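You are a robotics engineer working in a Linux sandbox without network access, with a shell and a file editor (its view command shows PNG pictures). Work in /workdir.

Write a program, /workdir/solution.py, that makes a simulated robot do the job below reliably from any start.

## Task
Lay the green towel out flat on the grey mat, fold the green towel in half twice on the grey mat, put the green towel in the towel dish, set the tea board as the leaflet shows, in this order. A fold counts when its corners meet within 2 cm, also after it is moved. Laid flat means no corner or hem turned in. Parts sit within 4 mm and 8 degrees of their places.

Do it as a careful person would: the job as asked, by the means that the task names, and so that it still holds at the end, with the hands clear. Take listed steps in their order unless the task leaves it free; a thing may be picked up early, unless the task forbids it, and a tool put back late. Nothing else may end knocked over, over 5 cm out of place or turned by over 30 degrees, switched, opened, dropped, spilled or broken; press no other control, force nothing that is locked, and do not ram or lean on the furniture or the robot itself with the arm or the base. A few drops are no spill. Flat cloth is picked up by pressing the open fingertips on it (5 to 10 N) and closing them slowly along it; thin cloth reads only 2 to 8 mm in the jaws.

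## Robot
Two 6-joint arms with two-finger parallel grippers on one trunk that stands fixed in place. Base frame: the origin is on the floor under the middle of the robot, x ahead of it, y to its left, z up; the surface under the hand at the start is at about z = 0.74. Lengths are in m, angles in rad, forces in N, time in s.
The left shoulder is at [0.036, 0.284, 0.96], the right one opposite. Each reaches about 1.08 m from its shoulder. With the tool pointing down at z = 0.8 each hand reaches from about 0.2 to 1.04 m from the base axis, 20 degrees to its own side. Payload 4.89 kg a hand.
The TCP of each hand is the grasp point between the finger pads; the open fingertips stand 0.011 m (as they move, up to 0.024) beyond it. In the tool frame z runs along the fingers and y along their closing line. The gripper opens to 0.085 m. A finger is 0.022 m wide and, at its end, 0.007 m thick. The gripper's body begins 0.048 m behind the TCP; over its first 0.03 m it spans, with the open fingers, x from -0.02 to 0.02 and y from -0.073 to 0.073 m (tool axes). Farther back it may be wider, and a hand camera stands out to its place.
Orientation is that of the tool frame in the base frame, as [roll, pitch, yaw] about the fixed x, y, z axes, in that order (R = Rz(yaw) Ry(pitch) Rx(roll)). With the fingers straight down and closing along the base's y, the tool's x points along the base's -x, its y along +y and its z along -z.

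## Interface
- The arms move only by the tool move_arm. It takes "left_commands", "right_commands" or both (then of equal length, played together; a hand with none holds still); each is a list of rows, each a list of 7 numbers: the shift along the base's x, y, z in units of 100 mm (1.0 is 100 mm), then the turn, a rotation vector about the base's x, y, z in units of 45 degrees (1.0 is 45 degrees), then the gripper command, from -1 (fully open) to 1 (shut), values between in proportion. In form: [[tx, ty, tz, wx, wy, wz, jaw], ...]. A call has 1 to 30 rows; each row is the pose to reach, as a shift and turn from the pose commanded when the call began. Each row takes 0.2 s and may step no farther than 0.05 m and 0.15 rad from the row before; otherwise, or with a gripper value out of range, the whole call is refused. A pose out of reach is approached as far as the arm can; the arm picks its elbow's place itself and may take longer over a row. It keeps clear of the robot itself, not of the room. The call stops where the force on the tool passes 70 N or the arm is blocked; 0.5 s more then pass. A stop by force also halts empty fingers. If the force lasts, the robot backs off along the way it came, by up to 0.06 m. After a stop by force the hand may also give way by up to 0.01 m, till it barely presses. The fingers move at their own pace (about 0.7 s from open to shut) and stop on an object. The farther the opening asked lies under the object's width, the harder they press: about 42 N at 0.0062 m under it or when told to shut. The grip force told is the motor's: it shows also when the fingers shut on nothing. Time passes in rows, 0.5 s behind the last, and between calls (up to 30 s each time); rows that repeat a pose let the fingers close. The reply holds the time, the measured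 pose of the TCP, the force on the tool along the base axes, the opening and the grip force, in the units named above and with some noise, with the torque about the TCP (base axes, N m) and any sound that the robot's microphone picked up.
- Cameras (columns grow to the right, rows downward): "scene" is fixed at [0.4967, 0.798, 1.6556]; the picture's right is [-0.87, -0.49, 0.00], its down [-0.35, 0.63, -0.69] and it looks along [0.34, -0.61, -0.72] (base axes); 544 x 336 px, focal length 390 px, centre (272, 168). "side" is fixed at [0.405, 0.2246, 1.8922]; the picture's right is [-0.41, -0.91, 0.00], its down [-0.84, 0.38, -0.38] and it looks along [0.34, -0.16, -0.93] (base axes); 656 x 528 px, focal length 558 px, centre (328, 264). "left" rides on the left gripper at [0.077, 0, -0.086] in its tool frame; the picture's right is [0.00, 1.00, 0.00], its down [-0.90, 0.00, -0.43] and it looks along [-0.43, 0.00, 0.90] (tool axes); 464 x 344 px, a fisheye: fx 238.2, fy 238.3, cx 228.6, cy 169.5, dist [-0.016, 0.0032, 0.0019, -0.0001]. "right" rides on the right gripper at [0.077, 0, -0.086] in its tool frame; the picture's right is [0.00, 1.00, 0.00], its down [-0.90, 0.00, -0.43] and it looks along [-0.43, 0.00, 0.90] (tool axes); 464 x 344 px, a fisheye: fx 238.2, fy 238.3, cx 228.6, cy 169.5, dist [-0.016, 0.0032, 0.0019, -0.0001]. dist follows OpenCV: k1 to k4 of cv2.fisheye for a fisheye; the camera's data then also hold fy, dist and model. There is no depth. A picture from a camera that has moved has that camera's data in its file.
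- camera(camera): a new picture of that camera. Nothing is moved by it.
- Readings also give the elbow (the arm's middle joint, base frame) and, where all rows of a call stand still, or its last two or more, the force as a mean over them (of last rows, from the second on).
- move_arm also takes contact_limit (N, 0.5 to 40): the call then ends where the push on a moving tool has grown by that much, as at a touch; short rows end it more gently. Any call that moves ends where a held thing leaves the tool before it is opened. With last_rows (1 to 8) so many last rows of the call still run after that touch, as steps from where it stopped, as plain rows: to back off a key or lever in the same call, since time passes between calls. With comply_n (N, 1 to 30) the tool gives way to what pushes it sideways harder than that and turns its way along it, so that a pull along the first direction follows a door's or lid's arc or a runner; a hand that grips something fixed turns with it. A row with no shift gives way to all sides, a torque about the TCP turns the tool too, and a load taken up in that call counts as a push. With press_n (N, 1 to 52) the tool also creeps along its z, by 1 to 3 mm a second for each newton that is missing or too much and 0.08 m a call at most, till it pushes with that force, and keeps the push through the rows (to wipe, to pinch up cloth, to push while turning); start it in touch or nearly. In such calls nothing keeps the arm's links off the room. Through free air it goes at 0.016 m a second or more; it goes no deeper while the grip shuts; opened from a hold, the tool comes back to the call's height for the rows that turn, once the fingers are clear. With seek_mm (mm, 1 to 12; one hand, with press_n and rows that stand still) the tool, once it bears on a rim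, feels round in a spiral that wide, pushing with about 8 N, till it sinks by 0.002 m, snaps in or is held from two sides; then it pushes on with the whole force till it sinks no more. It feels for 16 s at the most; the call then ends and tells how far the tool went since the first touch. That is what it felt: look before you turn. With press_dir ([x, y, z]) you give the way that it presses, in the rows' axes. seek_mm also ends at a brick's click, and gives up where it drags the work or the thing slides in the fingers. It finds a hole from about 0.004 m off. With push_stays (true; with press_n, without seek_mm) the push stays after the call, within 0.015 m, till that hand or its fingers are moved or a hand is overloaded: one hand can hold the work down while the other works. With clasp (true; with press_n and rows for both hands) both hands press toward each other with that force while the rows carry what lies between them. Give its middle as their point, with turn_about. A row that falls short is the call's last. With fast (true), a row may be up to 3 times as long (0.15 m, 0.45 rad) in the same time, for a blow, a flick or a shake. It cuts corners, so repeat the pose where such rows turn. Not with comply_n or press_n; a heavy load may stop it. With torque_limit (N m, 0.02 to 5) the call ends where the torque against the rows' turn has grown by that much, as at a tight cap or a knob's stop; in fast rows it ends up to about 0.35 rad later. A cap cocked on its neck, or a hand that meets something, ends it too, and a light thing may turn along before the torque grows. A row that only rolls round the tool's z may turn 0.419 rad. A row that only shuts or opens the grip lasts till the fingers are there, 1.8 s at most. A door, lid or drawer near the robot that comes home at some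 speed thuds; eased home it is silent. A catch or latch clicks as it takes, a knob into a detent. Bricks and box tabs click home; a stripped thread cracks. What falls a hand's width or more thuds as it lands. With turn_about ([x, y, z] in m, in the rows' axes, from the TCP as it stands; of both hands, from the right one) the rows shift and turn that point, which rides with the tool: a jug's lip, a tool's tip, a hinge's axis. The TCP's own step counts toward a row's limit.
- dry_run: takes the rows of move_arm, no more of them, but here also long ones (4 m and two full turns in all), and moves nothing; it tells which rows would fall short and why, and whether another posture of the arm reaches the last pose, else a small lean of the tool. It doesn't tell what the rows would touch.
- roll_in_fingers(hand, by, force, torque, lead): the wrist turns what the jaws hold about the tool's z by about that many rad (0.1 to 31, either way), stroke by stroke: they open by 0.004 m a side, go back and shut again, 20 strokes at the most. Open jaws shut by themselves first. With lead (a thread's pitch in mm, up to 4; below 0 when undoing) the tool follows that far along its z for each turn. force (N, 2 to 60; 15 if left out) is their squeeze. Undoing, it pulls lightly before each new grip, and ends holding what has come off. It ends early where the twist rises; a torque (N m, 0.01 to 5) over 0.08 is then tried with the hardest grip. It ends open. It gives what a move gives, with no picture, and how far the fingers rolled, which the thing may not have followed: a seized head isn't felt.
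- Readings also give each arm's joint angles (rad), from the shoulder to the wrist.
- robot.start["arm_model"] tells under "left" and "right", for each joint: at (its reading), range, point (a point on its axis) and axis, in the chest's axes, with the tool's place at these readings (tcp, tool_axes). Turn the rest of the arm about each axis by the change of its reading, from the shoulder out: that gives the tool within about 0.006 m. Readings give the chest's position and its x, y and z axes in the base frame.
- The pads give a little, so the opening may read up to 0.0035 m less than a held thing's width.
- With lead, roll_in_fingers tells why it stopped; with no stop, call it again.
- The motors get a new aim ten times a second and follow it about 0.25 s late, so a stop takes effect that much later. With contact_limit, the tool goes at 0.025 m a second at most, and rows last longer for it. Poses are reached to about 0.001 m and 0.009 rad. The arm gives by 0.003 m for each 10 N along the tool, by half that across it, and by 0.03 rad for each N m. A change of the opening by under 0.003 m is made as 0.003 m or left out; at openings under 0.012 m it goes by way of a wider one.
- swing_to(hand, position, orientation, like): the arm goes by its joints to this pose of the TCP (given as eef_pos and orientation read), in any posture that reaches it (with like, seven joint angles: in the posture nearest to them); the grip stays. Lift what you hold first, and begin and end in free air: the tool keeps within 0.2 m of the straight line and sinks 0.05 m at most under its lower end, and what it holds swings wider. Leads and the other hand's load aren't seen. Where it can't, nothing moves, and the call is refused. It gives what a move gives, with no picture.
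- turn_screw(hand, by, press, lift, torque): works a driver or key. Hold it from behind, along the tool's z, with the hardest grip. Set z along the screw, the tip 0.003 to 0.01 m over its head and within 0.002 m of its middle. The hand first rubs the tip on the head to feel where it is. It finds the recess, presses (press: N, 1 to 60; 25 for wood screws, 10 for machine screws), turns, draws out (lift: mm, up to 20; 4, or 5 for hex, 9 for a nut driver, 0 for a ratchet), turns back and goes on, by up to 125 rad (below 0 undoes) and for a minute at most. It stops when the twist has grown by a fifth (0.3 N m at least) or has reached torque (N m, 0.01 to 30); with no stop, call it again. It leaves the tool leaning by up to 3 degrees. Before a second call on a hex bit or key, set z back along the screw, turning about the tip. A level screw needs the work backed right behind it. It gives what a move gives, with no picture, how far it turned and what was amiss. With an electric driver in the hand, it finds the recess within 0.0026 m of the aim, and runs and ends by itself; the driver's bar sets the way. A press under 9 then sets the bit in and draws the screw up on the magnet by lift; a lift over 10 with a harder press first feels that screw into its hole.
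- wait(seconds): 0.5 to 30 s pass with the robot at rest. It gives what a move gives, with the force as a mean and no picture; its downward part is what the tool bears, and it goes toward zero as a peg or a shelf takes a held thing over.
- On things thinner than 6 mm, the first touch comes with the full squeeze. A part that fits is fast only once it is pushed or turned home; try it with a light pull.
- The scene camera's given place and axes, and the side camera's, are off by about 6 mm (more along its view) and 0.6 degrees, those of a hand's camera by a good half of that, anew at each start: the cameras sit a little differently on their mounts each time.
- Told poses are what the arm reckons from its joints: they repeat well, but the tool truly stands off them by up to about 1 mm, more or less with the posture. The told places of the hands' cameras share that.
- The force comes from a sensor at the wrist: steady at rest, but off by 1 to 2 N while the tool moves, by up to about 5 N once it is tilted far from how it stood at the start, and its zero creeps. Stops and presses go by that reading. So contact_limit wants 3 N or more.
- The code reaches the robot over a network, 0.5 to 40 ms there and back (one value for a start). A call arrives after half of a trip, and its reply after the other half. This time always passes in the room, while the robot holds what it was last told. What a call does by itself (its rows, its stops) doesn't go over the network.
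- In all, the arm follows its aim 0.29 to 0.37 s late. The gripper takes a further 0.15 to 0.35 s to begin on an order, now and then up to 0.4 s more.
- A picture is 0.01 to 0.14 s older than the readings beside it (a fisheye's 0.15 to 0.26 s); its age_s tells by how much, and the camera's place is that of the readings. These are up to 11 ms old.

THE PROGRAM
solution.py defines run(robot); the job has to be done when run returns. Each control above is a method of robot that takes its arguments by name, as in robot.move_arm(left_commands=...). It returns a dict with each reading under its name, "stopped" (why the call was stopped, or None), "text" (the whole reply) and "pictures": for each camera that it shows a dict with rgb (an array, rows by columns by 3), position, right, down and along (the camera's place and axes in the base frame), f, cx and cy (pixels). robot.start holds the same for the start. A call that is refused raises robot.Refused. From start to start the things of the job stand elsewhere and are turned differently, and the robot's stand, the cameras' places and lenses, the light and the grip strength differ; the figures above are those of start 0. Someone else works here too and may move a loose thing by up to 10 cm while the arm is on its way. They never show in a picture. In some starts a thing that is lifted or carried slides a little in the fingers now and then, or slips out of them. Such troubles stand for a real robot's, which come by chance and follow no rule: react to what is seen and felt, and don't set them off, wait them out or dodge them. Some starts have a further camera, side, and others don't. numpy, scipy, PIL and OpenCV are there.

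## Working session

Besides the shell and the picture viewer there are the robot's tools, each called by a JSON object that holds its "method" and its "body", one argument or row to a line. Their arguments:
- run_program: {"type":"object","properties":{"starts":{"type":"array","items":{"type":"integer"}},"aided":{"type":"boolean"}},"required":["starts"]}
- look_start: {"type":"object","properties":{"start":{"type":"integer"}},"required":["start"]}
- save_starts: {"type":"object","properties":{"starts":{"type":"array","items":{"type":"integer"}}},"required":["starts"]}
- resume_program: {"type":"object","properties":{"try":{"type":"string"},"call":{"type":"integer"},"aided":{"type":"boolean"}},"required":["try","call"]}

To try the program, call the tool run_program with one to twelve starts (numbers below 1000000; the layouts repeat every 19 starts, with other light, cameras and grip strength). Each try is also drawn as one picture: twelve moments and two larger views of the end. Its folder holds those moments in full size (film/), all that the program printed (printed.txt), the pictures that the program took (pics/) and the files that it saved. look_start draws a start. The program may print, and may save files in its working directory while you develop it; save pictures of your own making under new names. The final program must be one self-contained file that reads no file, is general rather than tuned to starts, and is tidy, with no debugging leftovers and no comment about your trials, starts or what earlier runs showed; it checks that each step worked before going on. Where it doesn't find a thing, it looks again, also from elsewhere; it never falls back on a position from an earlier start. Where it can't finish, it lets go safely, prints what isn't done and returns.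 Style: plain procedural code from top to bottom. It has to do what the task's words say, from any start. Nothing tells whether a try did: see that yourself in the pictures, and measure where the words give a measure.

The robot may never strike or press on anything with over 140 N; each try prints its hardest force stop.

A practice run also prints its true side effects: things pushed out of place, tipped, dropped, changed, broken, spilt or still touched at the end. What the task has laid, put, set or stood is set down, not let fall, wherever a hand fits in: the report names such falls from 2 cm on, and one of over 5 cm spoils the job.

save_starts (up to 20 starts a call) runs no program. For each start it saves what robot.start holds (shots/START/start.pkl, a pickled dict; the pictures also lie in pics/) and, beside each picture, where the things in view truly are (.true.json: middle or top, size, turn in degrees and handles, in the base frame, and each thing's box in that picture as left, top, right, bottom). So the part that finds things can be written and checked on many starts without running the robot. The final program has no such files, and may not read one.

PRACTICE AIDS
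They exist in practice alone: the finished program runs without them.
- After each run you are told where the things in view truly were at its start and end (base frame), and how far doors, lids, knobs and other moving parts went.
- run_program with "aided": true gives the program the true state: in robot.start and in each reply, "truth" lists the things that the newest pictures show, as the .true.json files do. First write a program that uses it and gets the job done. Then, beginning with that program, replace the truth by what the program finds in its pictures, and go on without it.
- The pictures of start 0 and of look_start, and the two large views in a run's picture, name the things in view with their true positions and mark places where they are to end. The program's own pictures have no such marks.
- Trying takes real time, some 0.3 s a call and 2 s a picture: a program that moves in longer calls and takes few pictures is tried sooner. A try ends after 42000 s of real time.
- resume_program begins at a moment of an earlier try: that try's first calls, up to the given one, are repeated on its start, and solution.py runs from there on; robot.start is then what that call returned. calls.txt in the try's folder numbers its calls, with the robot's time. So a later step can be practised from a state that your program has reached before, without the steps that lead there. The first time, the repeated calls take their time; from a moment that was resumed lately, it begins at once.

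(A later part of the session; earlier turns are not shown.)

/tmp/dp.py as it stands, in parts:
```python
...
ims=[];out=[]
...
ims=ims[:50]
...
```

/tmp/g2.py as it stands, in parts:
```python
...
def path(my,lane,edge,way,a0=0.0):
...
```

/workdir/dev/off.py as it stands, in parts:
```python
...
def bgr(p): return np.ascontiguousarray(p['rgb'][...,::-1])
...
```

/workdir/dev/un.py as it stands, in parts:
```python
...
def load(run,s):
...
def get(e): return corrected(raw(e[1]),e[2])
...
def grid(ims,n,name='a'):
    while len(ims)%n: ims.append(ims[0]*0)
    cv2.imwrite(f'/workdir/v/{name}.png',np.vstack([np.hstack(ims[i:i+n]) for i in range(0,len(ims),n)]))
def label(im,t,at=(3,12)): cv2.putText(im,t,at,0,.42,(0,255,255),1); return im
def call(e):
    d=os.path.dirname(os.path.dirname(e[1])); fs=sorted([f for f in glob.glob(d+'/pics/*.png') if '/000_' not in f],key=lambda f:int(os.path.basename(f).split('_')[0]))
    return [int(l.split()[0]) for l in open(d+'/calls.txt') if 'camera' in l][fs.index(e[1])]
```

{"method": "run_program", "body": {
  "starts": [203,204,205,206,207,208,209,210,211,212]
}}

```text
start 203: the program ran to its end; ended at 722 s after 394 calls; force stops 0; side effects: tea cloth on the floor; picture: runs/097_start203/film.png
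truly, at the start (base frame, m): green towel middle [0.919, -0.218, 0.76], its own corners [[0.963, -0.147, 0.741], [0.989, -0.276, 0.741], [0.889, -0.207, 0.781], [0.885, -0.114, 0.741]], 26% lying open; grey mat top [0.81, 0.37, 0.741], turned -90.0 degrees; towel dish top [0.885, 0.027, 0.744], turned -90.0 degrees; tea board middle [0.661, 0.048, 0.75], turned -90.0 degrees; clay teapot middle [0.718, -0.145, 0.766], turned -89.0 degrees; tea strainer middle [0.703, -0.284, 0.759], turned 113.0 degrees; teapot lid middle [0.796, -0.276, 0.756], turned -92.0 degrees; tasting cup middle [0.638, -0.139, 0.757], turned -81.0 degrees; tasting cup middle [0.641, -0.208, 0.757], turned -88.0 degrees; tasting cup middle [0.635, -0.282, 0.757], turned 4.0 degrees; leaflet middle [0.57, -0.446, 0.873], turned 0.0 degrees; brown sugar jar middle [0.605, -0.605, 0.807], turned 0.0 degrees; towel dish middle [0.885, 0.027, 0.75], turned -90.0 degrees
truly, at the end (base frame, m): green towel middle [0.625, 0.207, 0.012], its own corners [[0.587, 0.384, 0.009], [0.511, 0.168, 0.005], [0.529, 0.101, 0.005], [0.801, 0.178, 0.001]], 46% lying open; grey mat top [0.81, 0.37, 0.741], turned -90.0 degrees; towel dish top [0.885, 0.027, 0.744], turned -90.0 degrees; tea board middle [0.661, 0.048, 0.75], turned -90.0 degrees; clay teapot middle [0.718, -0.145, 0.766], turned -89.0 degrees; tea strainer middle [0.703, -0.284, 0.759], turned 113.0 degrees; teapot lid middle [0.796, -0.276, 0.756], turned -92.0 degrees; tasting cup middle [0.638, -0.139, 0.757], turned -81.0 degrees; tasting cup middle [0.641, -0.208, 0.757], turned -88.0 degrees; tasting cup middle [0.635, -0.282, 0.757], turned 4.0 degrees; towel dish middle [0.885, 0.027, 0.75], turned -90.0 degrees; leaflet middle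 [0.57, -0.446, 0.873], turned 0.0 degrees
put_towel_away, attempt 1: the loose corners of the folded towel do not meet
put_towel_away, attempt 2: the towel fell
put_towel_away, attempt 3: the green towel was not found or could not be picked up
put_towel_away, attempt 4: the green towel was not found or could not be picked up
put_towel_away, attempt 5: the green towel was not found or could not be picked up
put_towel_away, attempt 6: the green towel was not found or could not be picked up
put_towel_away, attempt 7: the green towel was not found or could not be picked up
put_towel_away, attempt 8: the green towel was not found or could not be picked up
put_towel_away, attempt 9: the green towel was not found or could not be picked up
put_towel_away, attempt 10: the green towel was not found or could not be picked up
put_towel_away, attempt 11: the green towel was not found or could not be picked up
put_towel_away, attempt 12: the green towel was not found or could not be picked up
put_towel_away, attempt 13: the green towel was not found or could not be picked up
put_towel_away, attempt 14: the green towel was not found or could not be picked up
Stopped: put_towel_away failed 14 times
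Not done: laying out, folding and putting away the towel; setting the tea board

start 204: the program ran to its end; ended at 679 s after 330 calls; force stops 0; side effects: none; picture: runs/097_start204/film.png
truly, at the start (base frame, m): green towel middle [0.929, -0.216, 0.761], its own corners [[0.987, -0.157, 0.741], [1.016, -0.286, 0.741], [0.912, -0.205, 0.788], [0.885, -0.114, 0.741]], 26% lying open; grey mat top [0.81, 0.37, 0.741], turned -90.0 degrees; towel dish top [0.885, 0.027, 0.744], turned -90.0 degrees; tea board middle [0.675, 0.047, 0.75], turned -90.0 degrees; clay teapot middle [0.729, -0.132, 0.766], turned -97.0 degrees; tea strainer middle [0.72, -0.251, 0.759], turned 19.0 degrees; teapot lid middle [0.786, -0.284, 0.756], turned -87.0 degrees; tasting cup middle [0.613, -0.095, 0.757], turned 24.0 degrees; tasting cup middle [0.618, -0.188, 0.757], turned -99.0 degrees; tasting cup middle [0.624, -0.257, 0.757], turned -91.0 degrees; leaflet middle [0.57, -0.447, 0.873], turned 0.0 degrees; brown sugar jar middle [0.605, -0.605, 0.807], turned 0.0 degrees; towel dish middle [0.885, 0.027, 0.75], turned -90.0 degrees
truly, at the end (base frame, m): green towel middle [0.889, 0.026, 0.752], its own corners [[0.817, 0.098, 0.752], [0.82, 0.102, 0.745], [0.814, 0.102, 0.75], [0.814, 0.097, 0.75]], 25% lying open; grey mat top [0.81, 0.37, 0.741], turned -90.0 degrees; towel dish top [0.885, 0.027, 0.744], turned -90.0 degrees; tea board middle [0.675, 0.047, 0.75], turned -90.0 degrees; clay teapot middle [0.712, 0.046, 0.782], turned -89.0 degrees; tea strainer middle [0.711, 0.047, 0.797], turned 16.0 degrees; teapot lid middle [0.711, 0.047, 0.826], turned -87.0 degrees; tasting cup middle [0.634, 0.107, 0.773], turned 23.0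 degrees; tasting cup middle [0.633, 0.046, 0.773], turned -68.0 degrees; tasting cup middle [0.634, -0.016, 0.773], turned -91.0 degrees; towel dish middle [0.885, 0.027, 0.75], turned -90.0 degrees; leaflet middle [1.176, -0.02, 0.873], turned -92.0 degrees
The towel lies folded in its dish and the tea board is set.

start 205: the program ran to its end; ended at 1459 s after 732 calls; force stops 0; side effects: none; picture: runs/097_start205/film.png
truly, at the start (base frame, m): green towel middle [0.943, -0.213, 0.761], its own corners [[0.977, -0.14, 0.741], [1.004, -0.273, 0.741], [0.925, -0.265, 0.759], [0.908, -0.092, 0.741]], 32% lying open; grey mat top [0.81, 0.37, 0.741], turned -90.0 degrees; towel dish top [0.885, 0.027, 0.744], turned -90.0 degrees; tea board middle [0.674, 0.032, 0.75], turned -87.0 degrees; clay teapot middle [0.72, -0.147, 0.766], turned -86.0 degrees; tea strainer middle [0.739, -0.268, 0.759], turned -2.0 degrees; teapot lid middle [0.797, -0.265, 0.756], turned -90.0 degrees; tasting cup middle [0.639, -0.119, 0.757], turned -160.0 degrees; tasting cup middle [0.635, -0.188, 0.757], turned -90.0 degrees; tasting cup middle [0.657, -0.261, 0.757], turned 176.0 degrees; leaflet middle [0.57, -0.446, 0.873], turned 0.0 degrees; brown sugar jar middle [0.605, -0.605, 0.807], turned 0.0 degrees; pump collar middle [0.495, -0.63, 0.755], turned 0.0 degrees
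truly, at the end (base frame, m): green towel middle [0.887, 0.035, 0.748], its own corners [[0.829, 0.118, 0.756], [0.83, 0.112, 0.754], [0.833, 0.123, 0.756], [0.828, 0.123, 0.759]], 26% lying open; grey mat top [0.81, 0.37, 0.741], turned -90.0 degrees; towel dish top [0.885, 0.025, 0.744], turned -91.0 degrees; tea board middle [0.674, 0.033, 0.75], turned -87.0 degrees; clay teapot middle [0.712, 0.033, 0.782], turned -89.0 degrees; tea strainer middle [0.712, 0.033, 0.797], turned 55.0 degrees; teapot lid middle [0.711, 0.034, 0.826], turned -90.0 degrees; tasting cup middle [0.63, 0.092, 0.773], turned -160.0 degrees; tasting cup middle [0.632, 0.03, 0.773], turned -62.0 degrees; tasting cup middle [0.636, -0.032, 0.773], turned -156.0 degrees; towel dish middle [0.885, 0.025, 0.75], turned -91.0 degrees
put_towel_away, attempt 1: the corners of the folded towel do not meet
put_towel_away, attempt 2: the corners of the folded towel do not meet
set_part, attempt 1: the cup did not go into its place
set_part, attempt 1: the cup has been moved
The towel lies folded in its dish and the tea board is set.

start 206: the program ran to its end; ended at 2254 s after 1143 calls; force stops 0; side effects: none; picture: runs/097_start206/film.png
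truly, at the start (base frame, m): green towel middle [0.944, -0.289, 0.76], its own corners [[0.99, -0.205, 0.741], [1.004, -0.342, 0.744], [0.908, -0.291, 0.789], [0.9, -0.187, 0.741]], 29% lying open; grey mat top [0.81, 0.32, 0.741], turned -90.0 degrees; towel dish top [0.885, -0.023, 0.744], turned -90.0 degrees; tea board middle [0.688, 0.002, 0.75], turned -93.0 degrees; clay teapot middle [0.716, -0.183, 0.766], turned -94.0 degrees; tea strainer middle [0.699, -0.32, 0.759], turned -74.0 degrees; teapot lid middle [0.81, -0.329, 0.756], turned -80.0 degrees; tasting cup middle [0.637, -0.153, 0.757], turned -106.0 degrees; tasting cup middle [0.618, -0.231, 0.757], turned 135.0 degrees; tasting cup middle [0.626, -0.334, 0.757], turned -95.0 degrees; leaflet middle [0.57, -0.497, 0.873], turned 0.0 degrees; towel dish middle [0.885, -0.023, 0.75], turned -90.0 degrees
truly, at the end (base frame, m): green towel middle [0.887, -0.02, 0.754], its own corners [[0.817, 0.056, 0.754], [0.815, 0.054, 0.746], [0.816, 0.056, 0.746], [0.823, 0.056, 0.747]], 23% lying open; grey mat top [0.81, 0.32, 0.741], turned -90.0 degrees; towel dish top [0.885, -0.023, 0.744], turned -90.0 degrees; tea board middle [0.688, 0.002, 0.75], turned -93.0 degrees; clay teapot middle [0.725, -0.001, 0.782], turned -92.0 degrees; tea strainer middle [0.726, 0.0, 0.797], turned -70.0 degrees; teapot lid middle [0.725, 0.0, 0.826], turned -80.0 degrees; tasting cup middle [0.65, 0.068, 0.773], turned -107.0 degrees; tasting cup middle [0.648, 0.005, 0.773], turned 136.0 degrees; tasting cup middle [0.644, -0.057, 0.773], turned -79.0 degrees; towel dish middle [0.885, -0.023, 0.75], turned -90.0 degrees; leaflet middle [1.162, -0.103, 0.873], turned -80.0 degrees
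put_towel_away, attempt 1: the towel does not lie flat on the mat
put_towel_away, attempt 2: no corner of the hanging towel could be caught
put_towel_away, attempt 3: the towel did not come down spread out
put_towel_away, attempt 4: the towel does not lie flat on the mat
put_towel_away, attempt 5: the towel does not lie flat on the mat
The towel lies folded in its dish and the tea board is set.

start 207: the simulator could not run this start; take another

start 208: the program ran to its end; ended at 675 s after 326 calls; force stops 0; side effects: none; picture: runs/097_start208/film.png
truly, at the start (base frame, m): green towel middle [0.938, -0.21, 0.76], its own corners [[0.989, -0.148, 0.741], [1.013, -0.276, 0.742], [0.92, -0.191, 0.781], [0.906, -0.122, 0.741]], 24% lying open; grey mat top [0.81, 0.37, 0.741], turned -90.0 degrees; towel dish top [0.885, 0.027, 0.744], turned -90.0 degrees; tea board middle [0.672, 0.031, 0.75], turned -83.0 degrees; clay teapot middle [0.728, -0.164, 0.766], turned -91.0 degrees; tea strainer middle [0.717, -0.29, 0.759], turned 177.0 degrees; teapot lid middle [0.778, -0.267, 0.756], turned -91.0 degrees; tasting cup middle [0.627, -0.115, 0.757], turned -95.0 degrees; tasting cup middle [0.644, -0.187, 0.757], turned -72.0 degrees; tasting cup middle [0.645, -0.272, 0.757], turned -88.0 degrees; leaflet middle [0.57, -0.447, 0.873], turned 0.0 degrees; towel dish middle [0.885, 0.027, 0.75], turned -90.0 degrees
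truly, at the end (base frame, m): green towel middle [0.884, 0.034, 0.748], its own corners [[0.829, 0.117, 0.751], [0.831, 0.123, 0.747], [0.822, 0.123, 0.749], [0.822, 0.118, 0.75]], 27% lying open; grey mat top [0.81, 0.37, 0.741], turned -90.0 degrees; towel dish top [0.885, 0.025, 0.744], turned -91.0 degrees; tea board middle [0.672, 0.031, 0.75], turned -83.0 degrees; clay teapot middle [0.709, 0.034, 0.782], turned -84.0 degrees; tea strainer middle [0.71, 0.034, 0.797], turned -148.0 degrees; teapot lid middle [0.709, 0.034, 0.826], turned -91.0 degrees; tasting cup middle [0.625, 0.089, 0.773], turned -95.0 degrees; tasting cup middle [0.632, 0.026, 0.773], turned -51.0 degrees; tasting cup middle [0.638, -0.036, 0.773], turned -72.0 degrees; towel dish middle [0.885, 0.025, 0.75], turned -91.0 degrees; leaflet middle [1.153, -0.084, 0.873], turned -87.0 degrees
The towel lies folded in its dish and the tea board is set.

start 209: the program ran to its end; ended at 982 s after 488 calls; force stops 0; side effects: none; picture: runs/097_start209/film.png
truly, at the start (base frame, m): green towel middle [0.973, -0.197, 0.758], its own corners [[0.983, -0.15, 0.741], [1.053, -0.249, 0.766], [0.984, -0.303, 0.741], [0.864, -0.089, 0.741]], 32% lying open; grey mat top [0.81, 0.37, 0.741], turned -90.0 degrees; towel dish top [0.885, 0.027, 0.744], turned -90.0 degrees; tea board middle [0.643, 0.024, 0.75], turned 92.0 degrees; clay teapot middle [0.761, -0.162, 0.766], turned -94.0 degrees; tea strainer middle [0.716, -0.289, 0.759], turned -172.0 degrees; teapot lid middle [0.779, -0.257, 0.756], turned -94.0 degrees; tasting cup middle [0.653, -0.111, 0.757], turned 87.0 degrees; tasting cup middle [0.642, -0.185, 0.757], turned -84.0 degrees; tasting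 cup middle [0.64, -0.26, 0.757], turned -64.0 degrees; leaflet middle [0.57, -0.447, 0.873], turned 0.0 degrees; brown sugar jar middle [0.605, -0.605, 0.807], turned 0.0 degrees; towel dish middle [0.885, 0.027, 0.75], turned -90.0 degrees
truly, at the end (base frame, m): green towel middle [0.884, 0.034, 0.748], its own corners [[0.81, 0.112, 0.752], [0.816, 0.111, 0.753], [0.814, 0.115, 0.745], [0.812, 0.115, 0.752]], 26% lying open; grey mat top [0.81, 0.37, 0.741], turned -90.0 degrees; towel dish top [0.885, 0.027, 0.744], turned -90.0 degrees; tea board middle [0.644, 0.024, 0.75], turned 92.0 degrees; clay teapot middle [0.607, 0.024, 0.782], turned 92.0 degrees; tea strainer middle [0.608, 0.023, 0.797], turned -165.0 degrees; teapot lid middle [0.607, 0.022, 0.826], turned -94.0 degrees; tasting cup middle [0.683, 0.088, 0.773], turned 87.0 degrees; tasting cup middle [0.687, 0.026, 0.773], turned -84.0 degrees; tasting cup middle [0.689, -0.036, 0.773], turned -64.0 degrees; towel dish middle [0.885, 0.027, 0.75], turned -90.0 degrees; leaflet middle [1.139, 0.0, 0.873], turned -90.0 degrees
put_towel_away, attempt 1: no corner of the hanging towel could be caught
set_part, attempt 1: the teapot does not sit in its place
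The towel lies folded in its dish and the tea board is set.

start 210: the program ran to its end; ended at 1056 s after 503 calls; force stops 0; side effects: none; picture: runs/097_start210/film.png
truly, at the start (base frame, m): green towel middle [0.935, -0.209, 0.76], its own corners [[0.973, -0.142, 0.741], [1.008, -0.274, 0.741], [0.902, -0.201, 0.791], [0.902, -0.085, 0.741]], 28% lying open; grey mat top [0.81, 0.37, 0.741], turned -90.0 degrees; towel dish top [0.885, 0.027, 0.744], turned -90.0 degrees; tea board middle [0.672, 0.113, 0.751], turned 94.0 degrees; clay teapot middle [0.734, -0.101, 0.766], turned -88.0 degrees; tea strainer middle [0.711, -0.262, 0.759], turned -79.0 degrees; teapot lid middle [0.781, -0.259, 0.756], turned -95.0 degrees; tasting cup middle [0.64, -0.066, 0.757], turned 58.0 degrees; tasting cup middle [0.653, -0.192, 0.757], turned -93.0 degrees; tasting cup middle [0.624, -0.267, 0.757], turned 140.0 degrees; leaflet middle [0.57, -0.447, 0.873], turned 0.0 degrees; brown sugar jar middle [0.605, -0.605, 0.807], turned 0.0 degrees; towel dish middle [0.885, 0.027, 0.75], turned -90.0 degrees
truly, at the end (base frame, m): green towel middle [0.885, 0.036, 0.749], its own corners [[0.825, 0.124, 0.745], [0.823, 0.115, 0.755], [0.821, 0.119, 0.749], [0.82, 0.124, 0.747]], 26% lying open; grey mat top [0.81, 0.37, 0.741], turned -90.0 degrees; towel dish top [0.885, 0.026, 0.744], turned -90.0 degrees; tea board middle [0.672, 0.113, 0.751], turned 94.0 degrees; clay teapot middle [0.635, 0.111, 0.783], turned 93.0 degrees; tea strainer middle [0.635, 0.11, 0.798], turned -77.0 degrees; teapot lid middle [0.635, 0.11, 0.827], turned -96.0 degrees; tasting cup middle [0.71, 0.177, 0.774], turned 58.0 degrees; tasting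 cup middle [0.713, 0.116, 0.774], turned -176.0 degrees; tasting cup middle [0.718, 0.055, 0.773], turned 140.0 degrees; towel dish middle [0.885, 0.026, 0.75], turned -90.0 degrees; leaflet middle [1.151, -0.079, 0.873], turned -85.0 degrees
put_towel_away, attempt 1: the corners of the folded towel do not meet
The towel lies folded in its dish and the tea board is set.

start 211: the program ran to its end; ended at 669 s after 339 calls; force stops 0; side effects: none; picture: runs/097_start211/film.png
truly, at the start (base frame, m): green towel middle [0.919, -0.218, 0.76], its own corners [[0.963, -0.147, 0.741], [0.989, -0.276, 0.741], [0.889, -0.207, 0.781], [0.885, -0.114, 0.741]], 26% lying open; grey mat top [0.81, 0.37, 0.741], turned -90.0 degrees; towel dish top [0.885, 0.027, 0.744], turned -90.0 degrees; tea board middle [0.67, 0.03, 0.75], turned -99.0 degrees; clay teapot middle [0.712, -0.157, 0.766], turned -95.0 degrees; tea strainer middle [0.711, -0.26, 0.759], turned -91.0 degrees; teapot lid middle [0.784, -0.267, 0.756], turned -69.0 degrees; tasting cup middle [0.636, -0.12, 0.757], turned -82.0 degrees; tasting cup middle [0.63, -0.193, 0.757], turned 175.0 degrees; tasting cup middle [0.616, -0.279, 0.757], turned -101.0 degrees; leaflet middle [0.57, -0.446, 0.873], turned 0.0 degrees; brown sugar jar middle [0.605, -0.605, 0.807], turned 0.0 degrees
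truly, at the end (base frame, m): green towel middle [0.883, 0.039, 0.749], its own corners [[0.819, 0.116, 0.75], [0.817, 0.119, 0.749], [0.817, 0.124, 0.747], [0.823, 0.124, 0.745]], 26% lying open; grey mat top [0.81, 0.37, 0.741], turned -90.0 degrees; towel dish top [0.885, 0.025, 0.744], turned -90.0 degrees; tea board middle [0.671, 0.03, 0.75], turned -99.0 degrees; clay teapot middle [0.706, 0.024, 0.782], turned -101.0 degrees; tea strainer middle [0.706, 0.024, 0.797], turned -92.0 degrees; teapot lid middle [0.706, 0.024, 0.826], turned -70.0 degrees; tasting cup middle [0.639, 0.098, 0.773], turned -82.0 degrees; tasting cup middle [0.629, 0.037, 0.773], turned 175.0 degrees; tasting cup middle [0.619, -0.025, 0.773], turned -86.0 degrees; towel dish middle [0.885, 0.025, 0.75], turned -90.0 degrees; leaflet middle [1.15, -0.011, 0.873], turned -86.0 degrees
The towel lies folded in its dish and the tea board is set.

start 212: the program ran to its end; ended at 1553 s after 766 calls; force stops 0; side effects: none; picture: runs/097_start212/film.png
truly, at the start (base frame, m): green towel middle [0.945, -0.202, 0.764], its own corners [[0.982, -0.144, 0.762], [1.006, -0.265, 0.741], [0.917, -0.205, 0.796], [0.935, -0.113, 0.741]], 25% lying open; grey mat top [0.81, 0.37, 0.741], turned -90.0 degrees; towel dish top [0.885, 0.027, 0.744], turned -90.0 degrees; tea board middle [0.668, 0.04, 0.75], turned -86.0 degrees; clay teapot middle [0.71, -0.149, 0.766], turned -102.0 degrees; tea strainer middle [0.72, -0.275, 0.759], turned 125.0 degrees; teapot lid middle [0.805, -0.28, 0.756], turned -96.0 degrees; tasting cup middle [0.625, -0.101, 0.757], turned -92.0 degrees; tasting cup middle [0.619, -0.171, 0.757], turned -87.0 degrees; tasting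 cup middle [0.635, -0.269, 0.757], turned -79.0 degrees; leaflet middle [0.57, -0.446, 0.873], turned 0.0 degrees; towel dish middle [0.885, 0.027, 0.75], turned -90.0 degrees; brown sugar jar middle [0.605, -0.605, 0.807], turned 0.0 degrees
truly, at the end (base frame, m): green towel middle [0.888, 0.033, 0.749], its own corners [[0.829, 0.113, 0.751], [0.824, 0.116, 0.749], [0.824, 0.122, 0.746], [0.83, 0.124, 0.745]], 26% lying open; grey mat top [0.81, 0.37, 0.741], turned -90.0 degrees; towel dish top [0.885, 0.026, 0.744], turned -90.0 degrees; tea board middle [0.668, 0.04, 0.75], turned -86.0 degrees; clay teapot middle [0.705, 0.042, 0.782], turned -86.0 degrees; tea strainer middle [0.705, 0.043, 0.797], turned 126.0 degrees; teapot lid middle [0.704, 0.042, 0.826], turned -101.0 degrees; tasting cup middle [0.623, 0.098, 0.773], turned -92.0 degrees; tasting cup middle [0.626, 0.036, 0.773], turned -87.0 degrees; tasting cup middle [0.631, -0.025, 0.773], turned -65.0 degrees; towel dish middle [0.885, 0.026, 0.75], turned -90.0 degrees; leaflet middle [1.149, -0.102, 0.873], turned -88.0 degrees
put_towel_away, attempt 1: a layer of the folded towel has been turned back
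put_towel_away, attempt 2: the loose corners of the folded towel do not meet
set_part, attempt 1: the lid has been moved
The towel lies folded in its dish and the tea board is set.
```

```bash
cd /workdir
cat > /tmp/j97.py <<'E'
import numpy as np
T={204:([[817,98,752],[820,102,745],[814,102,750],[814,97,750]],(675,47,-90),[(712,46),(711,47),(711,47)],-89,[(634,107),(633,46),(634,-16)]),
205:([[829,118,756],[830,112,754],[833,123,756],[828,123,759]],(674,33,-87),[(712,33),(712,33),(711,34)],-89,[(630,92),(632,30),(636,-32)]),
206:([[817,56,754],[815,54,746],[816,56,746],[823,56,747]],(688,2,-93),[(725,-1),(726,0),(725,0)],-92,[(650,68),(648,5),(644,-57)]),
208:([[829,117,751],[831,123,747],[822,123,749],[822,118,750]],(672,31,-83),[(709,34),(710,34),(709,34)],-84,[(625,89),(632,26),(638,-36)]),
209:([[810,112,752],[816,111,753],[814,115,745],[812,115,752]],(644,24,92),[(607,24),(608,23),(607,22)],92,[(683,88),(687,26),(689,-36)]),
210:([[825,124,745],[823,115,755],[821,119,749],[820,124,747]],(672,113,94),[(635,111),(635,110),(635,110)],93,[(710,177),(713,116),(718,55)]),
211:([[819,116,750],[817,119,749],[817,124,747],[823,124,745]],(671,30,-99),[(706,24),(706,24),(706,24)],-101,[(639,98),(629,37),(619,-25)]),
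212:([[829,113,751],[824,116,749],[824,122,746],[830,124,745]],(668,40,-86),[(705,42),(705,43),(704,42)],-86,[(623,98),(626,36),(631,-25)])}
def show(T):
  for s,(c,b,p,y,cups) in T.items():
    c=np.array(c); a=np.radians(b[2]); R=np.array([[np.cos(a),-np.sin(a)],[np.sin(a),np.cos(a)]]); loc=lambda q:(np.array(q)-b[:2])@R
    print(s,'corners %.0f'%np.linalg.norm(c[:,None]-c,axis=-1).max(),'pot',np.linalg.norm(loc(p)-[0,36.5],axis=1).round(1),y-b[2],'cups',np.linalg.norm(np.array(sorted(loc(cups).tolist()))-[[-61,-42],[0,-42],[61,-42]],axis=1).round(1))
if __name__=='__main__': show(T)
E
python3 /tmp/j97.py; grep -n "the towel fell" -B22 -A6 dev/fl.py dev/lib.py | cut -d- -f3- | cut -c1-190; sed -n 111,300p dev/fl.py
```

```text
204 corners 9 pot [1.1 0.5 0.5] 1 cups [1.4 1.  2.2]
205 corners 12 pot [2.5 2.5 1.1] -2 cups [1.2 0.8 2. ]
206 corners 9 pot [1.2 1.6 0.6] 1 cups [3.  2.1 1.2]
208 corners 11 pot [1.6 2.3 1.6] -1 cups [3.3 1.7 1.4]
209 corners 9 pot [1.4 0.6 0.9] 0 cups [1.  1.2 1.8]
210 corners 14 pot [0.8 0.7 0.7] -1 cups [0.2 0.9 0.4]
211 corners 10 pot [1.1 1.1 1.1] -2 cups [1.2 0.7 1.6]
212 corners 13 pot [0.8 0.7 0.7] 0 cups [1.2 1.1 1.4]
    move(**{h: above(h, 0.8) for h in HANDS}, step=0.01)
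    if np.linalg.norm((pose("left")[0] - pose("right")[0])[:2]) < 0.35:
        move(**{h: aside(h) for h in HANDS}, step=0.025)
    for h in free:
        go(h, *parking(h))
    if keeper:
        go(keeper, at_height(keeper, max(1.25, pose(keeper)[0][2]), 0.03), *[tips(keeper, on_mat(-0.08, -0.1, z), heading(keeper, S["mat"]), least=0.2) for z in (0.5, 0.03)])
        go(keeper, (None, None, 0.085), hold=3)
        withdraw([keeper])
        go(keeper, *parking(keeper))


def catch_lowest(h, head, lean):
    """The hand takes the lowest tip of the towel that hangs from the other. Gives the length that hung."""
    other, deeper = HANDS[h == "left"], 0.0
    for _ in range(5):
        top, pics = fingertips(other), []
        for swing in (-0.5, 0.0, 0.5):
            go(h, (lifted(top, 1.14) - 0.16 * flat(head + swing), point(head + swing, 1.2), 0.07), hold=2 + 12 * (not pics))
            pics.append(shot(h, "hang"))
        tip = hanging_tip(pics, top)
        if not holds(other) or tip is None and top[2] < 1.37:
dev/fl.py:206:            raise Trouble("the towel fell")
        if tip is None:
            go(other, at_height(other, pose(other)[0][2] + 1.35 - top[2]), step=0.03)
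            continue
        log("TIP", h[0], tip.round(3), "len %.3f" % (top[2] - tip[2]), *([(tip - S["own"][np.argmin(np.linalg.norm(S["own"] - tip, axis=1))]).round(3), "lowest", S["own"][:, 2].min()] if "ow
        change = np.clip(top[2] + 1.11 - tip[2], 1.34, 1.55) - top[2]
        if abs(change) > 0.015:
def over_heap(h, place):
    """The tool's axes for a pinch at that place. The right hand leans so that its forearm stays over this table."""
    if h == "left":
        return upright(h, place, heading(h, place), spare=0.03, least=0.1)
    lean = 0.15
    while lean < 0.5 and links(h, place, point(-1.1, lean))["end"][1] < S["side"] + 0.034:
        lean += 0.03
    R = point(-1.1, lean)
    while lean < 0.7 and not feasible(h, over(place, R, 0.04), R, 0.03):
        lean += 0.03
        R = point(-0.6, lean)
    return R


def lift_heap(h):
    """The hand pinches the towel well inside its rim, if it lies on that hand's part of the table."""
    place, half = (on_mat(0, -0.08), 0.33) if h == "left" else (on_mat(0.1, -0.55), 0.25)
    go(h, above(h, 1.1), (lifted(place, 1.1) + [-0.1, 0.06, 0], tool(0, 0.25), 0.085), hold=2)
    for attempt in range(9):
        mask = towel_mask(shot(h, "heap"), place, half, TOP + 0.01)
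        depth = ndimage.distance_transform_edt(mask) if mask is not None else np.zeros((1, 1))
        inner = np.argwhere(depth > min(30 + 3 * attempt, max(20, depth.max() - 3)))[:, ::-1] * 0.001 + place[:2] - half
        inner = inner[inner[:, 0] > S["front"] + 0.016]
        if not len(inner):
            break
        found = lifted(inner[np.argmin(np.linalg.norm(inner - S["mat"][:2], axis=1) if h == "left" else inner @ flat(-0.45)[:2])], TOP)
        moved, place, R = np.linalg.norm(found - place), found, over_heap(h, found)
        log("heap", h, found, moved)
        if moved < 0.03 and pose(h)[0][2] < 1.0:
            pinch({h: (place, R[:, 1], R)}, 0.04, lift=0.1)
            if width(h) > 0.0019 - 0.0001 * attempt:
                return True
            go(h, at_height(h, TOP + 0.04), (None, None, 0.04), hold=3)
        go(h, (place - 0.2 * R[:, 2] + [-0.012, 0.01, 0], R, 0.085), hold=2)
    go(h, above(h, 1.1), *parking(h)[1:])
    return False


def pick_up():
    """The hands look for the towel in turn, the left one first once it has been handled. It ends up hanging from the right one."""
    h = next((h for h in (HANDS if S["handled"] else HANDS[::-1]) if lift_heap(h)), None)
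    if h is None:
        raise Trouble("the green towel was not found or could not be picked up")
    S["handled"] = True
    if h == "right":
        go("right", above("right", 1.03), (on_mat(-0.01, -0.45, 0.48), point(0.3, 0.9)),
           (on_mat(-0.07, -0.22, 0.62), point(heading("right", on_mat(-0.07, -0.22)), 1.35)))
    else:
        go("left", above("left", 1.15))
        hang_from_left()
        catch_lowest("right", 0.55, 1.7)
        pass_over("right")


def withdraw(hands=HANDS):
    """The open fingers rise slowly off the towel, and the right hand makes way."""
    move(**{h: above(h, min(pose(h)[0][2], 0.83) + 0.03) for h in hands}, step=0.01)
    move(**{h: above(h, 0.86) for h in hands})
    if "right" in hands:
        go("right", *parking("right"))


def put_down():
    """The hands draw apart and back, and whatever one still holds of the towel is lowered onto the mat.

    If the towel was lost in the air, both grippers first shut to feel whether it has caught on a finger.
    """
    shut = [h for h in HANDS if S["jaw"][h] == 0]
    if shut and not any(map(holds, HANDS)) and all(pose(h)[0][2] > 1.0 for h in HANDS):
        move(**{h: (None, None, 0.0) for h in HANDS}, hold=2)
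    keeper = next((h for h in [*filter(holds, HANDS), *shut] if pose(h)[0][2] > 0.8 or pose(h)[0][0] < S["front"] + 0.03), None)
    free = [h for h in HANDS if h != keeper]
    move(**{h: (None, None, max(0.05, S["jaw"][h])) for h in free}, hold=3)
    move(**{h: above(h, 0.8) for h in HANDS}, step=0.01)
    if np.linalg.norm((pose("left")[0] - pose("right")[0])[:2]) < 0.35:
        move(**{h: aside(h) for h in HANDS}, step=0.025)
    for h in free:
        go(h, *parking(h))
    if keeper:
        go(keeper, at_height(keeper, max(1.25, pose(keeper)[0][2]), 0.03), *[tips(keeper, on_mat(-0.08, -0.1, z), heading(keeper, S["mat"]), least=0.2) for z in (0.5, 0.03)])
        go(keeper, (None, None, 0.085), hold=3)
        withdraw([keeper])
        go(keeper, *parking(keeper))


def catch_lowest(h, head, lean):
    """The hand takes the lowest tip of the towel that hangs from the other. Gives the length that hung."""
    other, deeper = HANDS[h == "left"], 0.0
    for _ in range(5):
        top, pics = fingertips(other), []
        for swing in (-0.5, 0.0, 0.5):
            go(h, (lifted(top, 1.14) - 0.16 * flat(head + swing), point(head + swing, 1.2), 0.07), hold=2 + 12 * (not pics))
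            pics.append(shot(h, "hang"))
        tip = hanging_tip(pics, top)
        if not holds(other) or tip is None and top[2] < 1.37:
            raise Trouble("the towel fell")
        if tip is None:
            go(other, at_height(other, pose(other)[0][2] + 1.35 - top[2]), step=0.03)
            continue
        log("TIP", h[0], tip.round(3), "len %.3f" % (top[2] - tip[2]), *([(tip - S["own"][np.argmin(np.linalg.norm(S["own"] - tip, axis=1))]).round(3), "lowest", S["own"][:, 2].min()] if "own" in S else []))
        change = np.clip(top[2] + 1.11 - tip[2], 1.34, 1.55) - top[2]
        if abs(change) > 0.015:
            go(other, at_height(other, pose(other)[0][2] + change), step=0.03)
            if abs(change) > 0.09:
                continue
            tip = tip + fingertips(other) - top
        aim, slope = tip + (0.008 + deeper) * UP + 0.5 * deeper * flat(head), lean
        while slope > 1.4 and not feasible(h, aim - 0.1 * unit(point(head, slope)[:, 2] + flat(head)), point(head, slope)):
            slope -= 0.05
        R = point(head, slope)
        go(h, (aim - 0.1 * unit(R[:, 2] + flat(head)), R), (aim - 0.05 * R[:, 2],), (aim - 0.004 * R[:, 2],))
        go(h, (None, None, 0.0)); say("corner")
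        if holds(h):
            return fingertips(other)[2] - tip[2]
        snap(h, "missed")
        deeper += 0.012
        go(h, (None, None, 0.07), (aim - 0.13 * flat(head),), hold=2)
    raise Trouble("no corner of the hanging towel could be caught")


def hang_from_left():
    """The left hand holds the towel high, and the right one gets ready under it."""
    p, R = pose("right")
    high = V(S["mat"][0] - 0.13, 0.6 * S["mat"][1] + 0.01, 1.5)
    move(left=[(lifted(high, 1.3) + [0, 0.04, 0], point(0.0, 1.2, 2.5)), (high, point(0.25, 1.14, 2.85))],
         right=[(p - 0.1 * R[:, 2] - [0, 0.03, 0],), (lifted(high, 1.14) - 0.18 * flat(0.1), point(0.1, 1.2), 0.07)])


def pass_over(keeper):
    """Both hands come level with the towel slack between them, and the other one lets go."""
    apart = max(0.17, 0.8 * np.linalg.norm(pose("left")[0] - pose("right")[0])) * V(0.15, -0.99, 0)
    if keeper == "left":
        p = on_mat(-0.07, -0.06, 0.5)
        move(left=(p, point(-0.3, 1.5, 1.4)), right=(p + apart, point(0.5, 1.2)))
    else:
        p = on_mat(-0.07, -0.24, 0.58)
        move(left=(p - apart, point(0.0, 1.2, 2.0)), right=(p, point(heading("right", p), 1.35)))
    if not holds(keeper):
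        raise Trouble("the towel slipped out of the fingers")
    go(HANDS[keeper == "left"], (None, None, 0.07))
    if keeper == "right":
        p, R = pose("left")
        go("left", (p - 0.1 * R[:, 2],), (on_mat(-0.26, -0.05, 0.4), point(-0.3, 1.2)))


def take_diagonal():
    """Starting from the right hand's hold, the hands take the lowest tip in turn until they hold opposite corners."""
    for _ in range(4):
        catch_lowest("left", -0.3, 2.0)
        pass_over("left")
        hang_from_left()
        if catch_lowest("right", 0.55, 1.7) > 1.17 * TOWEL:
            return
        pass_over("right")
    raise Trouble("the towel did not hang out by a corner")


def cloth_frame(along, normal, bend):
    """The tool's axes when the cloth leaves the jaws along that line, bent by that much from the fingers."""
    t = V(-np.sin(bend), 0, -np.cos(bend))
    return np.c_[along, normal, np.cross(along, normal)] @ np.c_[t, [0, 1, 0], np.cross(t, [0, 1, 0])].T


def lay_triangle():
    """The towel is laid doubled along its diagonal, its free corners away from the robot; the right hand keeps its corner."""
    (pl, Rl), (pr, Rr) = pose("left"), pose("right")
    span = np.linalg.norm(pl - pr) - 0.01
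    along, ahead = flat(DIAGONAL), flat(DIAGONAL - np.pi / 2)

    def both(forward, height, pitch, span, rise=0.0):
        p = on_mat(-0.2, -0.22, 0.06 + height) + ahead * forward
        normal = -UP * np.cos(pitch) - ahead * np.sin(pitch)
        return (p + along * span + rise * UP, cloth_frame(-along, -normal, 1.75)), (p, cloth_frame(along, normal, 1.7))

    left, right = both(0.24, 0.26, 0.15, span)
    ways = dict(left=[], right=[])
    for t in (0.25, 0.5, 0.75, 1.0):
        middle = (pl + pr) / 2 * (1 - t) + (left[0] + right[0]) / 2 * t
        half = unit(unit(pl - pr) * (1 - t) + along * t) * span / 2
        ways["left"].append((middle + half, between((pl, Rl, 0), (*left, 0), t)[1]))
        ways["right"].append((middle - half, between((pr, Rr, 0), (*right, 0), t)[1]))
    move(**ways)
    way = [both(*w, span + 0.02, rise) for *w, rise in
           ((0.24, 0.19, 0.35, 0), (0.17, 0.13, 0.55, 0), (0.02, 0.01, 0.85, 0.03), (0, 0, 0.85, 0.04))]
    move(left=[w[0] for w in way], right=[w[1] for w in way], step=0.03); say("triangle")
    p, R = pose("left")
    go("left", (p - 0.03 * along,), (None, None, 0.05), (None,), (None,), (p - 0.05 * R[:, 2] + 0.06 * UP,))


def take_apex():
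```

View /workdir/runs/097_start203/film.png

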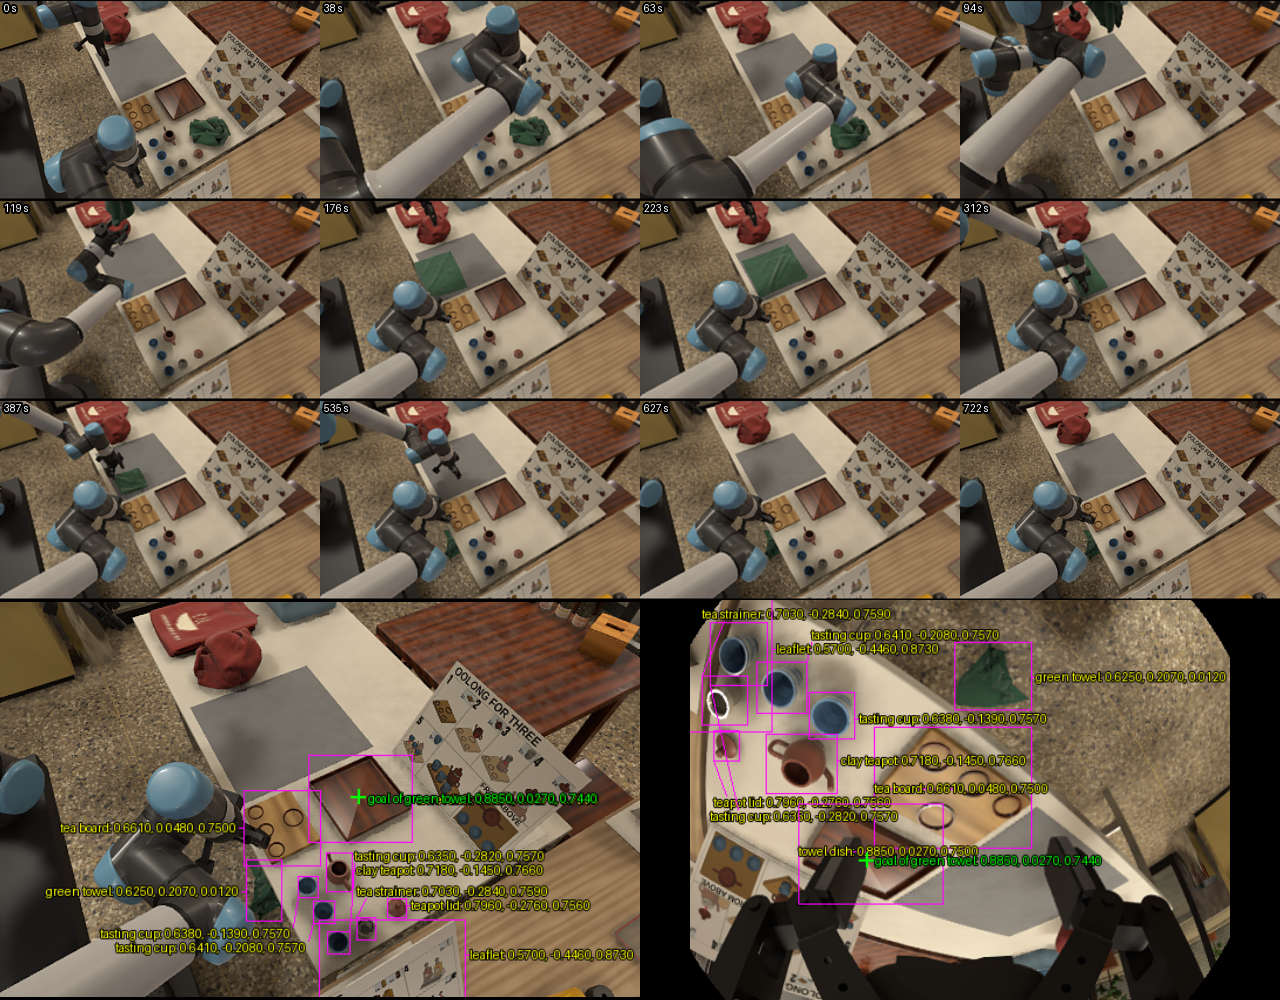

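```bash
cd /workdir; cat > /tmp/y1.py <<'E'
exec(open('/workdir/dev/un.py').read()); exec(open('/workdir/solution.py').read())
A=load('097',203); ims=[]
for e in A[1]+A[2][:1]:
    p=get(e); print(e[0],os.path.basename(e[1]),call(e),p['position'].round(2)); ims.append(label(cv2.resize(np.clip(255*(bgr(p)/255.)**.7,0,255).astype(np.uint8),(300,222)),os.path.basename(e[1])))
grid(ims,5)
E
rm -f v/a.png; python3 /tmp/y1.py; awk '$2+0>380' runs/097_start203/calls.txt | head -3 | cut -c1-250; sed -n 195,250p runs/097_start203/calls.txt | cut -c1-130
```

```text
heap 239_left.png 199 [0.61 0.36 1.16]
heap 241_left.png 201 [0.64 0.32 1.02]
hang 251_right.png 210 [0.43 0.22 1.1 ]
hang 253_right.png 212 [0.47 0.1  1.1 ]
hang 255_right.png 214 [0.57 0.   1.1 ]
hang 259_right.png 217 [0.43 0.22 1.1 ]
hang 261_right.png 219 [0.47 0.1  1.1 ]
hang 263_right.png 221 [0.57 0.   1.1 ]
hang 268_right.png 226 [0.43 0.22 1.1 ]
hang 270_right.png 228 [0.47 0.1  1.1 ]
hang 272_right.png 230 [0.57 0.   1.1 ]
hang 278_right.png 235 [0.43 0.22 1.1 ]
hang 280_right.png 237 [0.47 0.1  1.1 ]
hang 282_right.png 239 [0.57 0.   1.1 ]
hang 290_left.png 246 [0.58 0.34 1.1 ]
hang 292_left.png 248 [0.51 0.23 1.1 ]
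hang 294_left.png 250 [0.5 0.1 1.1]
hang 303_right.png 258 [0.43 0.23 1.1 ]
hang 305_right.png 260 [0.47 0.1  1.1 ]
hang 307_right.png 262 [0.56 0.   1.1 ]
heap 321_left.png 275 [0.61 0.36 1.16]
189 381.3 s move_arm
190 381.3 s camera
191 382.3 s move_arm
195 388.3 s move_arm
196 391.1 s move_arm
197 392.2 s move_arm
198 394.7 s move_arm
199 394.8 s camera
200 396.8 s move_arm
201 396.8 s camera
202 399.1 s move_arm
203 400.7 s move_arm
204 402.2 s move_arm
205 405.9 s move_arm
206 407.2 s move_arm
207 409.3 s move_arm
208 417.0 s move_arm
209 420.7 s move_arm
210 420.7 s camera
211 422.6 s move_arm
212 422.6 s camera
213 424.5 s move_arm
214 424.6 s camera
215 426.7 s move_arm
216 431.8 s move_arm
217 431.8 s camera
218 433.7 s move_arm
219 433.8 s camera
220 435.7 s move_arm
221 435.7 s camera
222 438.6 s move_arm
223 440.5 s move_arm
224 443.2 s move_arm
225 447.9 s move_arm
226 447.9 s camera
227 449.8 s move_arm
228 449.9 s camera
229 451.8 s move_arm
230 451.8 s camera
231 454.7 s move_arm
232 456.6 s move_arm
233 459.3 s move_arm
234 464.0 s move_arm
235 464.1 s camera
236 465.9 s move_arm
237 466.0 s camera
238 467.9 s move_arm
239 467.9 s camera
240 470.8 s move_arm
241 472.7 s move_arm
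242 474.6 s move_arm
243 476.3 s move_arm
244 480.4 s move_arm
245 484.7 s move_arm
246 484.7 s camera
247 486.6 s move_arm
248 486.6 s camera
249 488.6 s move_arm
250 488.6 s camera
```

View /workdir/v/a.png

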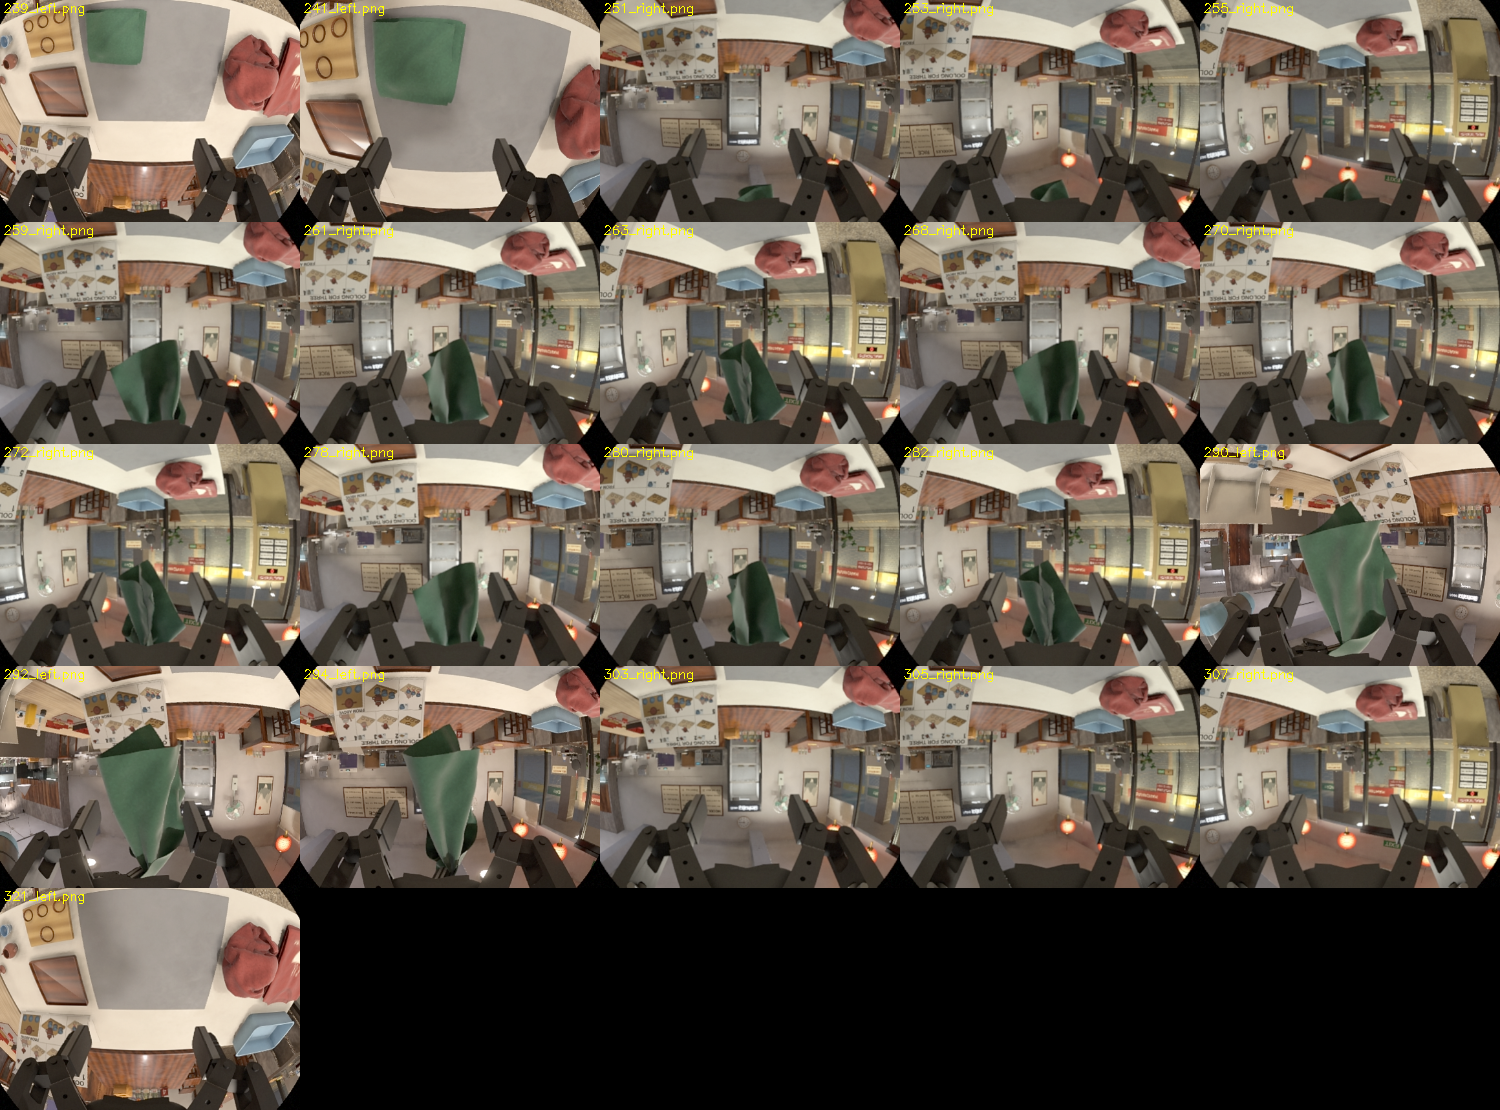

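{"method": "run_program", "body": {
  "starts": [213]
}}

```text
start 213: the program ran to its end; ended at 718 s after 347 calls; force stops 0; side effects: none; picture: runs/098_start213/film.png
truly, at the start (base frame, m): green towel middle [0.939, -0.208, 0.761], its own corners [[0.978, -0.146, 0.741], [1.016, -0.274, 0.741], [0.872, -0.194, 0.767], [0.874, -0.117, 0.741]], 26% lying open; grey mat top [0.81, 0.37, 0.741], turned -90.0 degrees; towel dish top [0.885, 0.027, 0.744], turned -90.0 degrees; tea board middle [0.676, 0.118, 0.751], turned -179.0 degrees; clay teapot middle [0.705, -0.164, 0.766], turned -89.0 degrees; tea strainer middle [0.696, -0.267, 0.759], turned -53.0 degrees; teapot lid middle [0.778, -0.276, 0.756], turned -174.0 degrees; tasting cup middle [0.666, -0.066, 0.757], turned -114.0 degrees; tasting cup middle [0.618, -0.192, 0.757], turned -73.0 degrees; tasting cup middle [0.617, -0.295, 0.757], turned -126.0 degrees; leaflet middle [0.57, -0.444, 0.873], turned 0.0 degrees; brown sugar jar middle [0.605, -0.605, 0.807], turned 0.0 degrees; syrup stand middle [0.77, -0.65, 0.764], turned 0.0 degrees; pump collar middle [0.495, -0.63, 0.755], turned 0.0 degrees; honey jar middle [0.935, -0.605, 0.807], turned 0.0 degrees; pump plunger middle [0.548, -0.755, 0.785], turned 0.0 degrees
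truly, at the end (base frame, m): green towel middle [0.89, 0.044, 0.75], its own corners [[0.826, 0.119, 0.753], [0.826, 0.124, 0.748], [0.828, 0.13, 0.748], [0.832, 0.13, 0.745]], 26% lying open; grey mat top [0.81, 0.37, 0.741], turned -90.0 degrees; towel dish top [0.885, 0.032, 0.744], turned -91.0 degrees; tea board middle [0.676, 0.117, 0.751], turned -179.0 degrees; clay teapot middle [0.677, 0.08, 0.782], turned -179.0 degrees; tea strainer middle [0.677, 0.081, 0.798], turned -50.0 degrees; teapot lid middle [0.677, 0.081, 0.826], turned -174.0 degrees; tasting cup middle [0.738, 0.159, 0.774], turned -114.0 degrees; tasting cup middle [0.674, 0.158, 0.774], turned -70.0 degrees; tasting cup middle [0.614, 0.16, 0.774], turned -78.0 degrees; towel dish middle [0.885, 0.032, 0.75], turned -91.0 degrees
The towel lies folded in its dish and the tea board is set.
```

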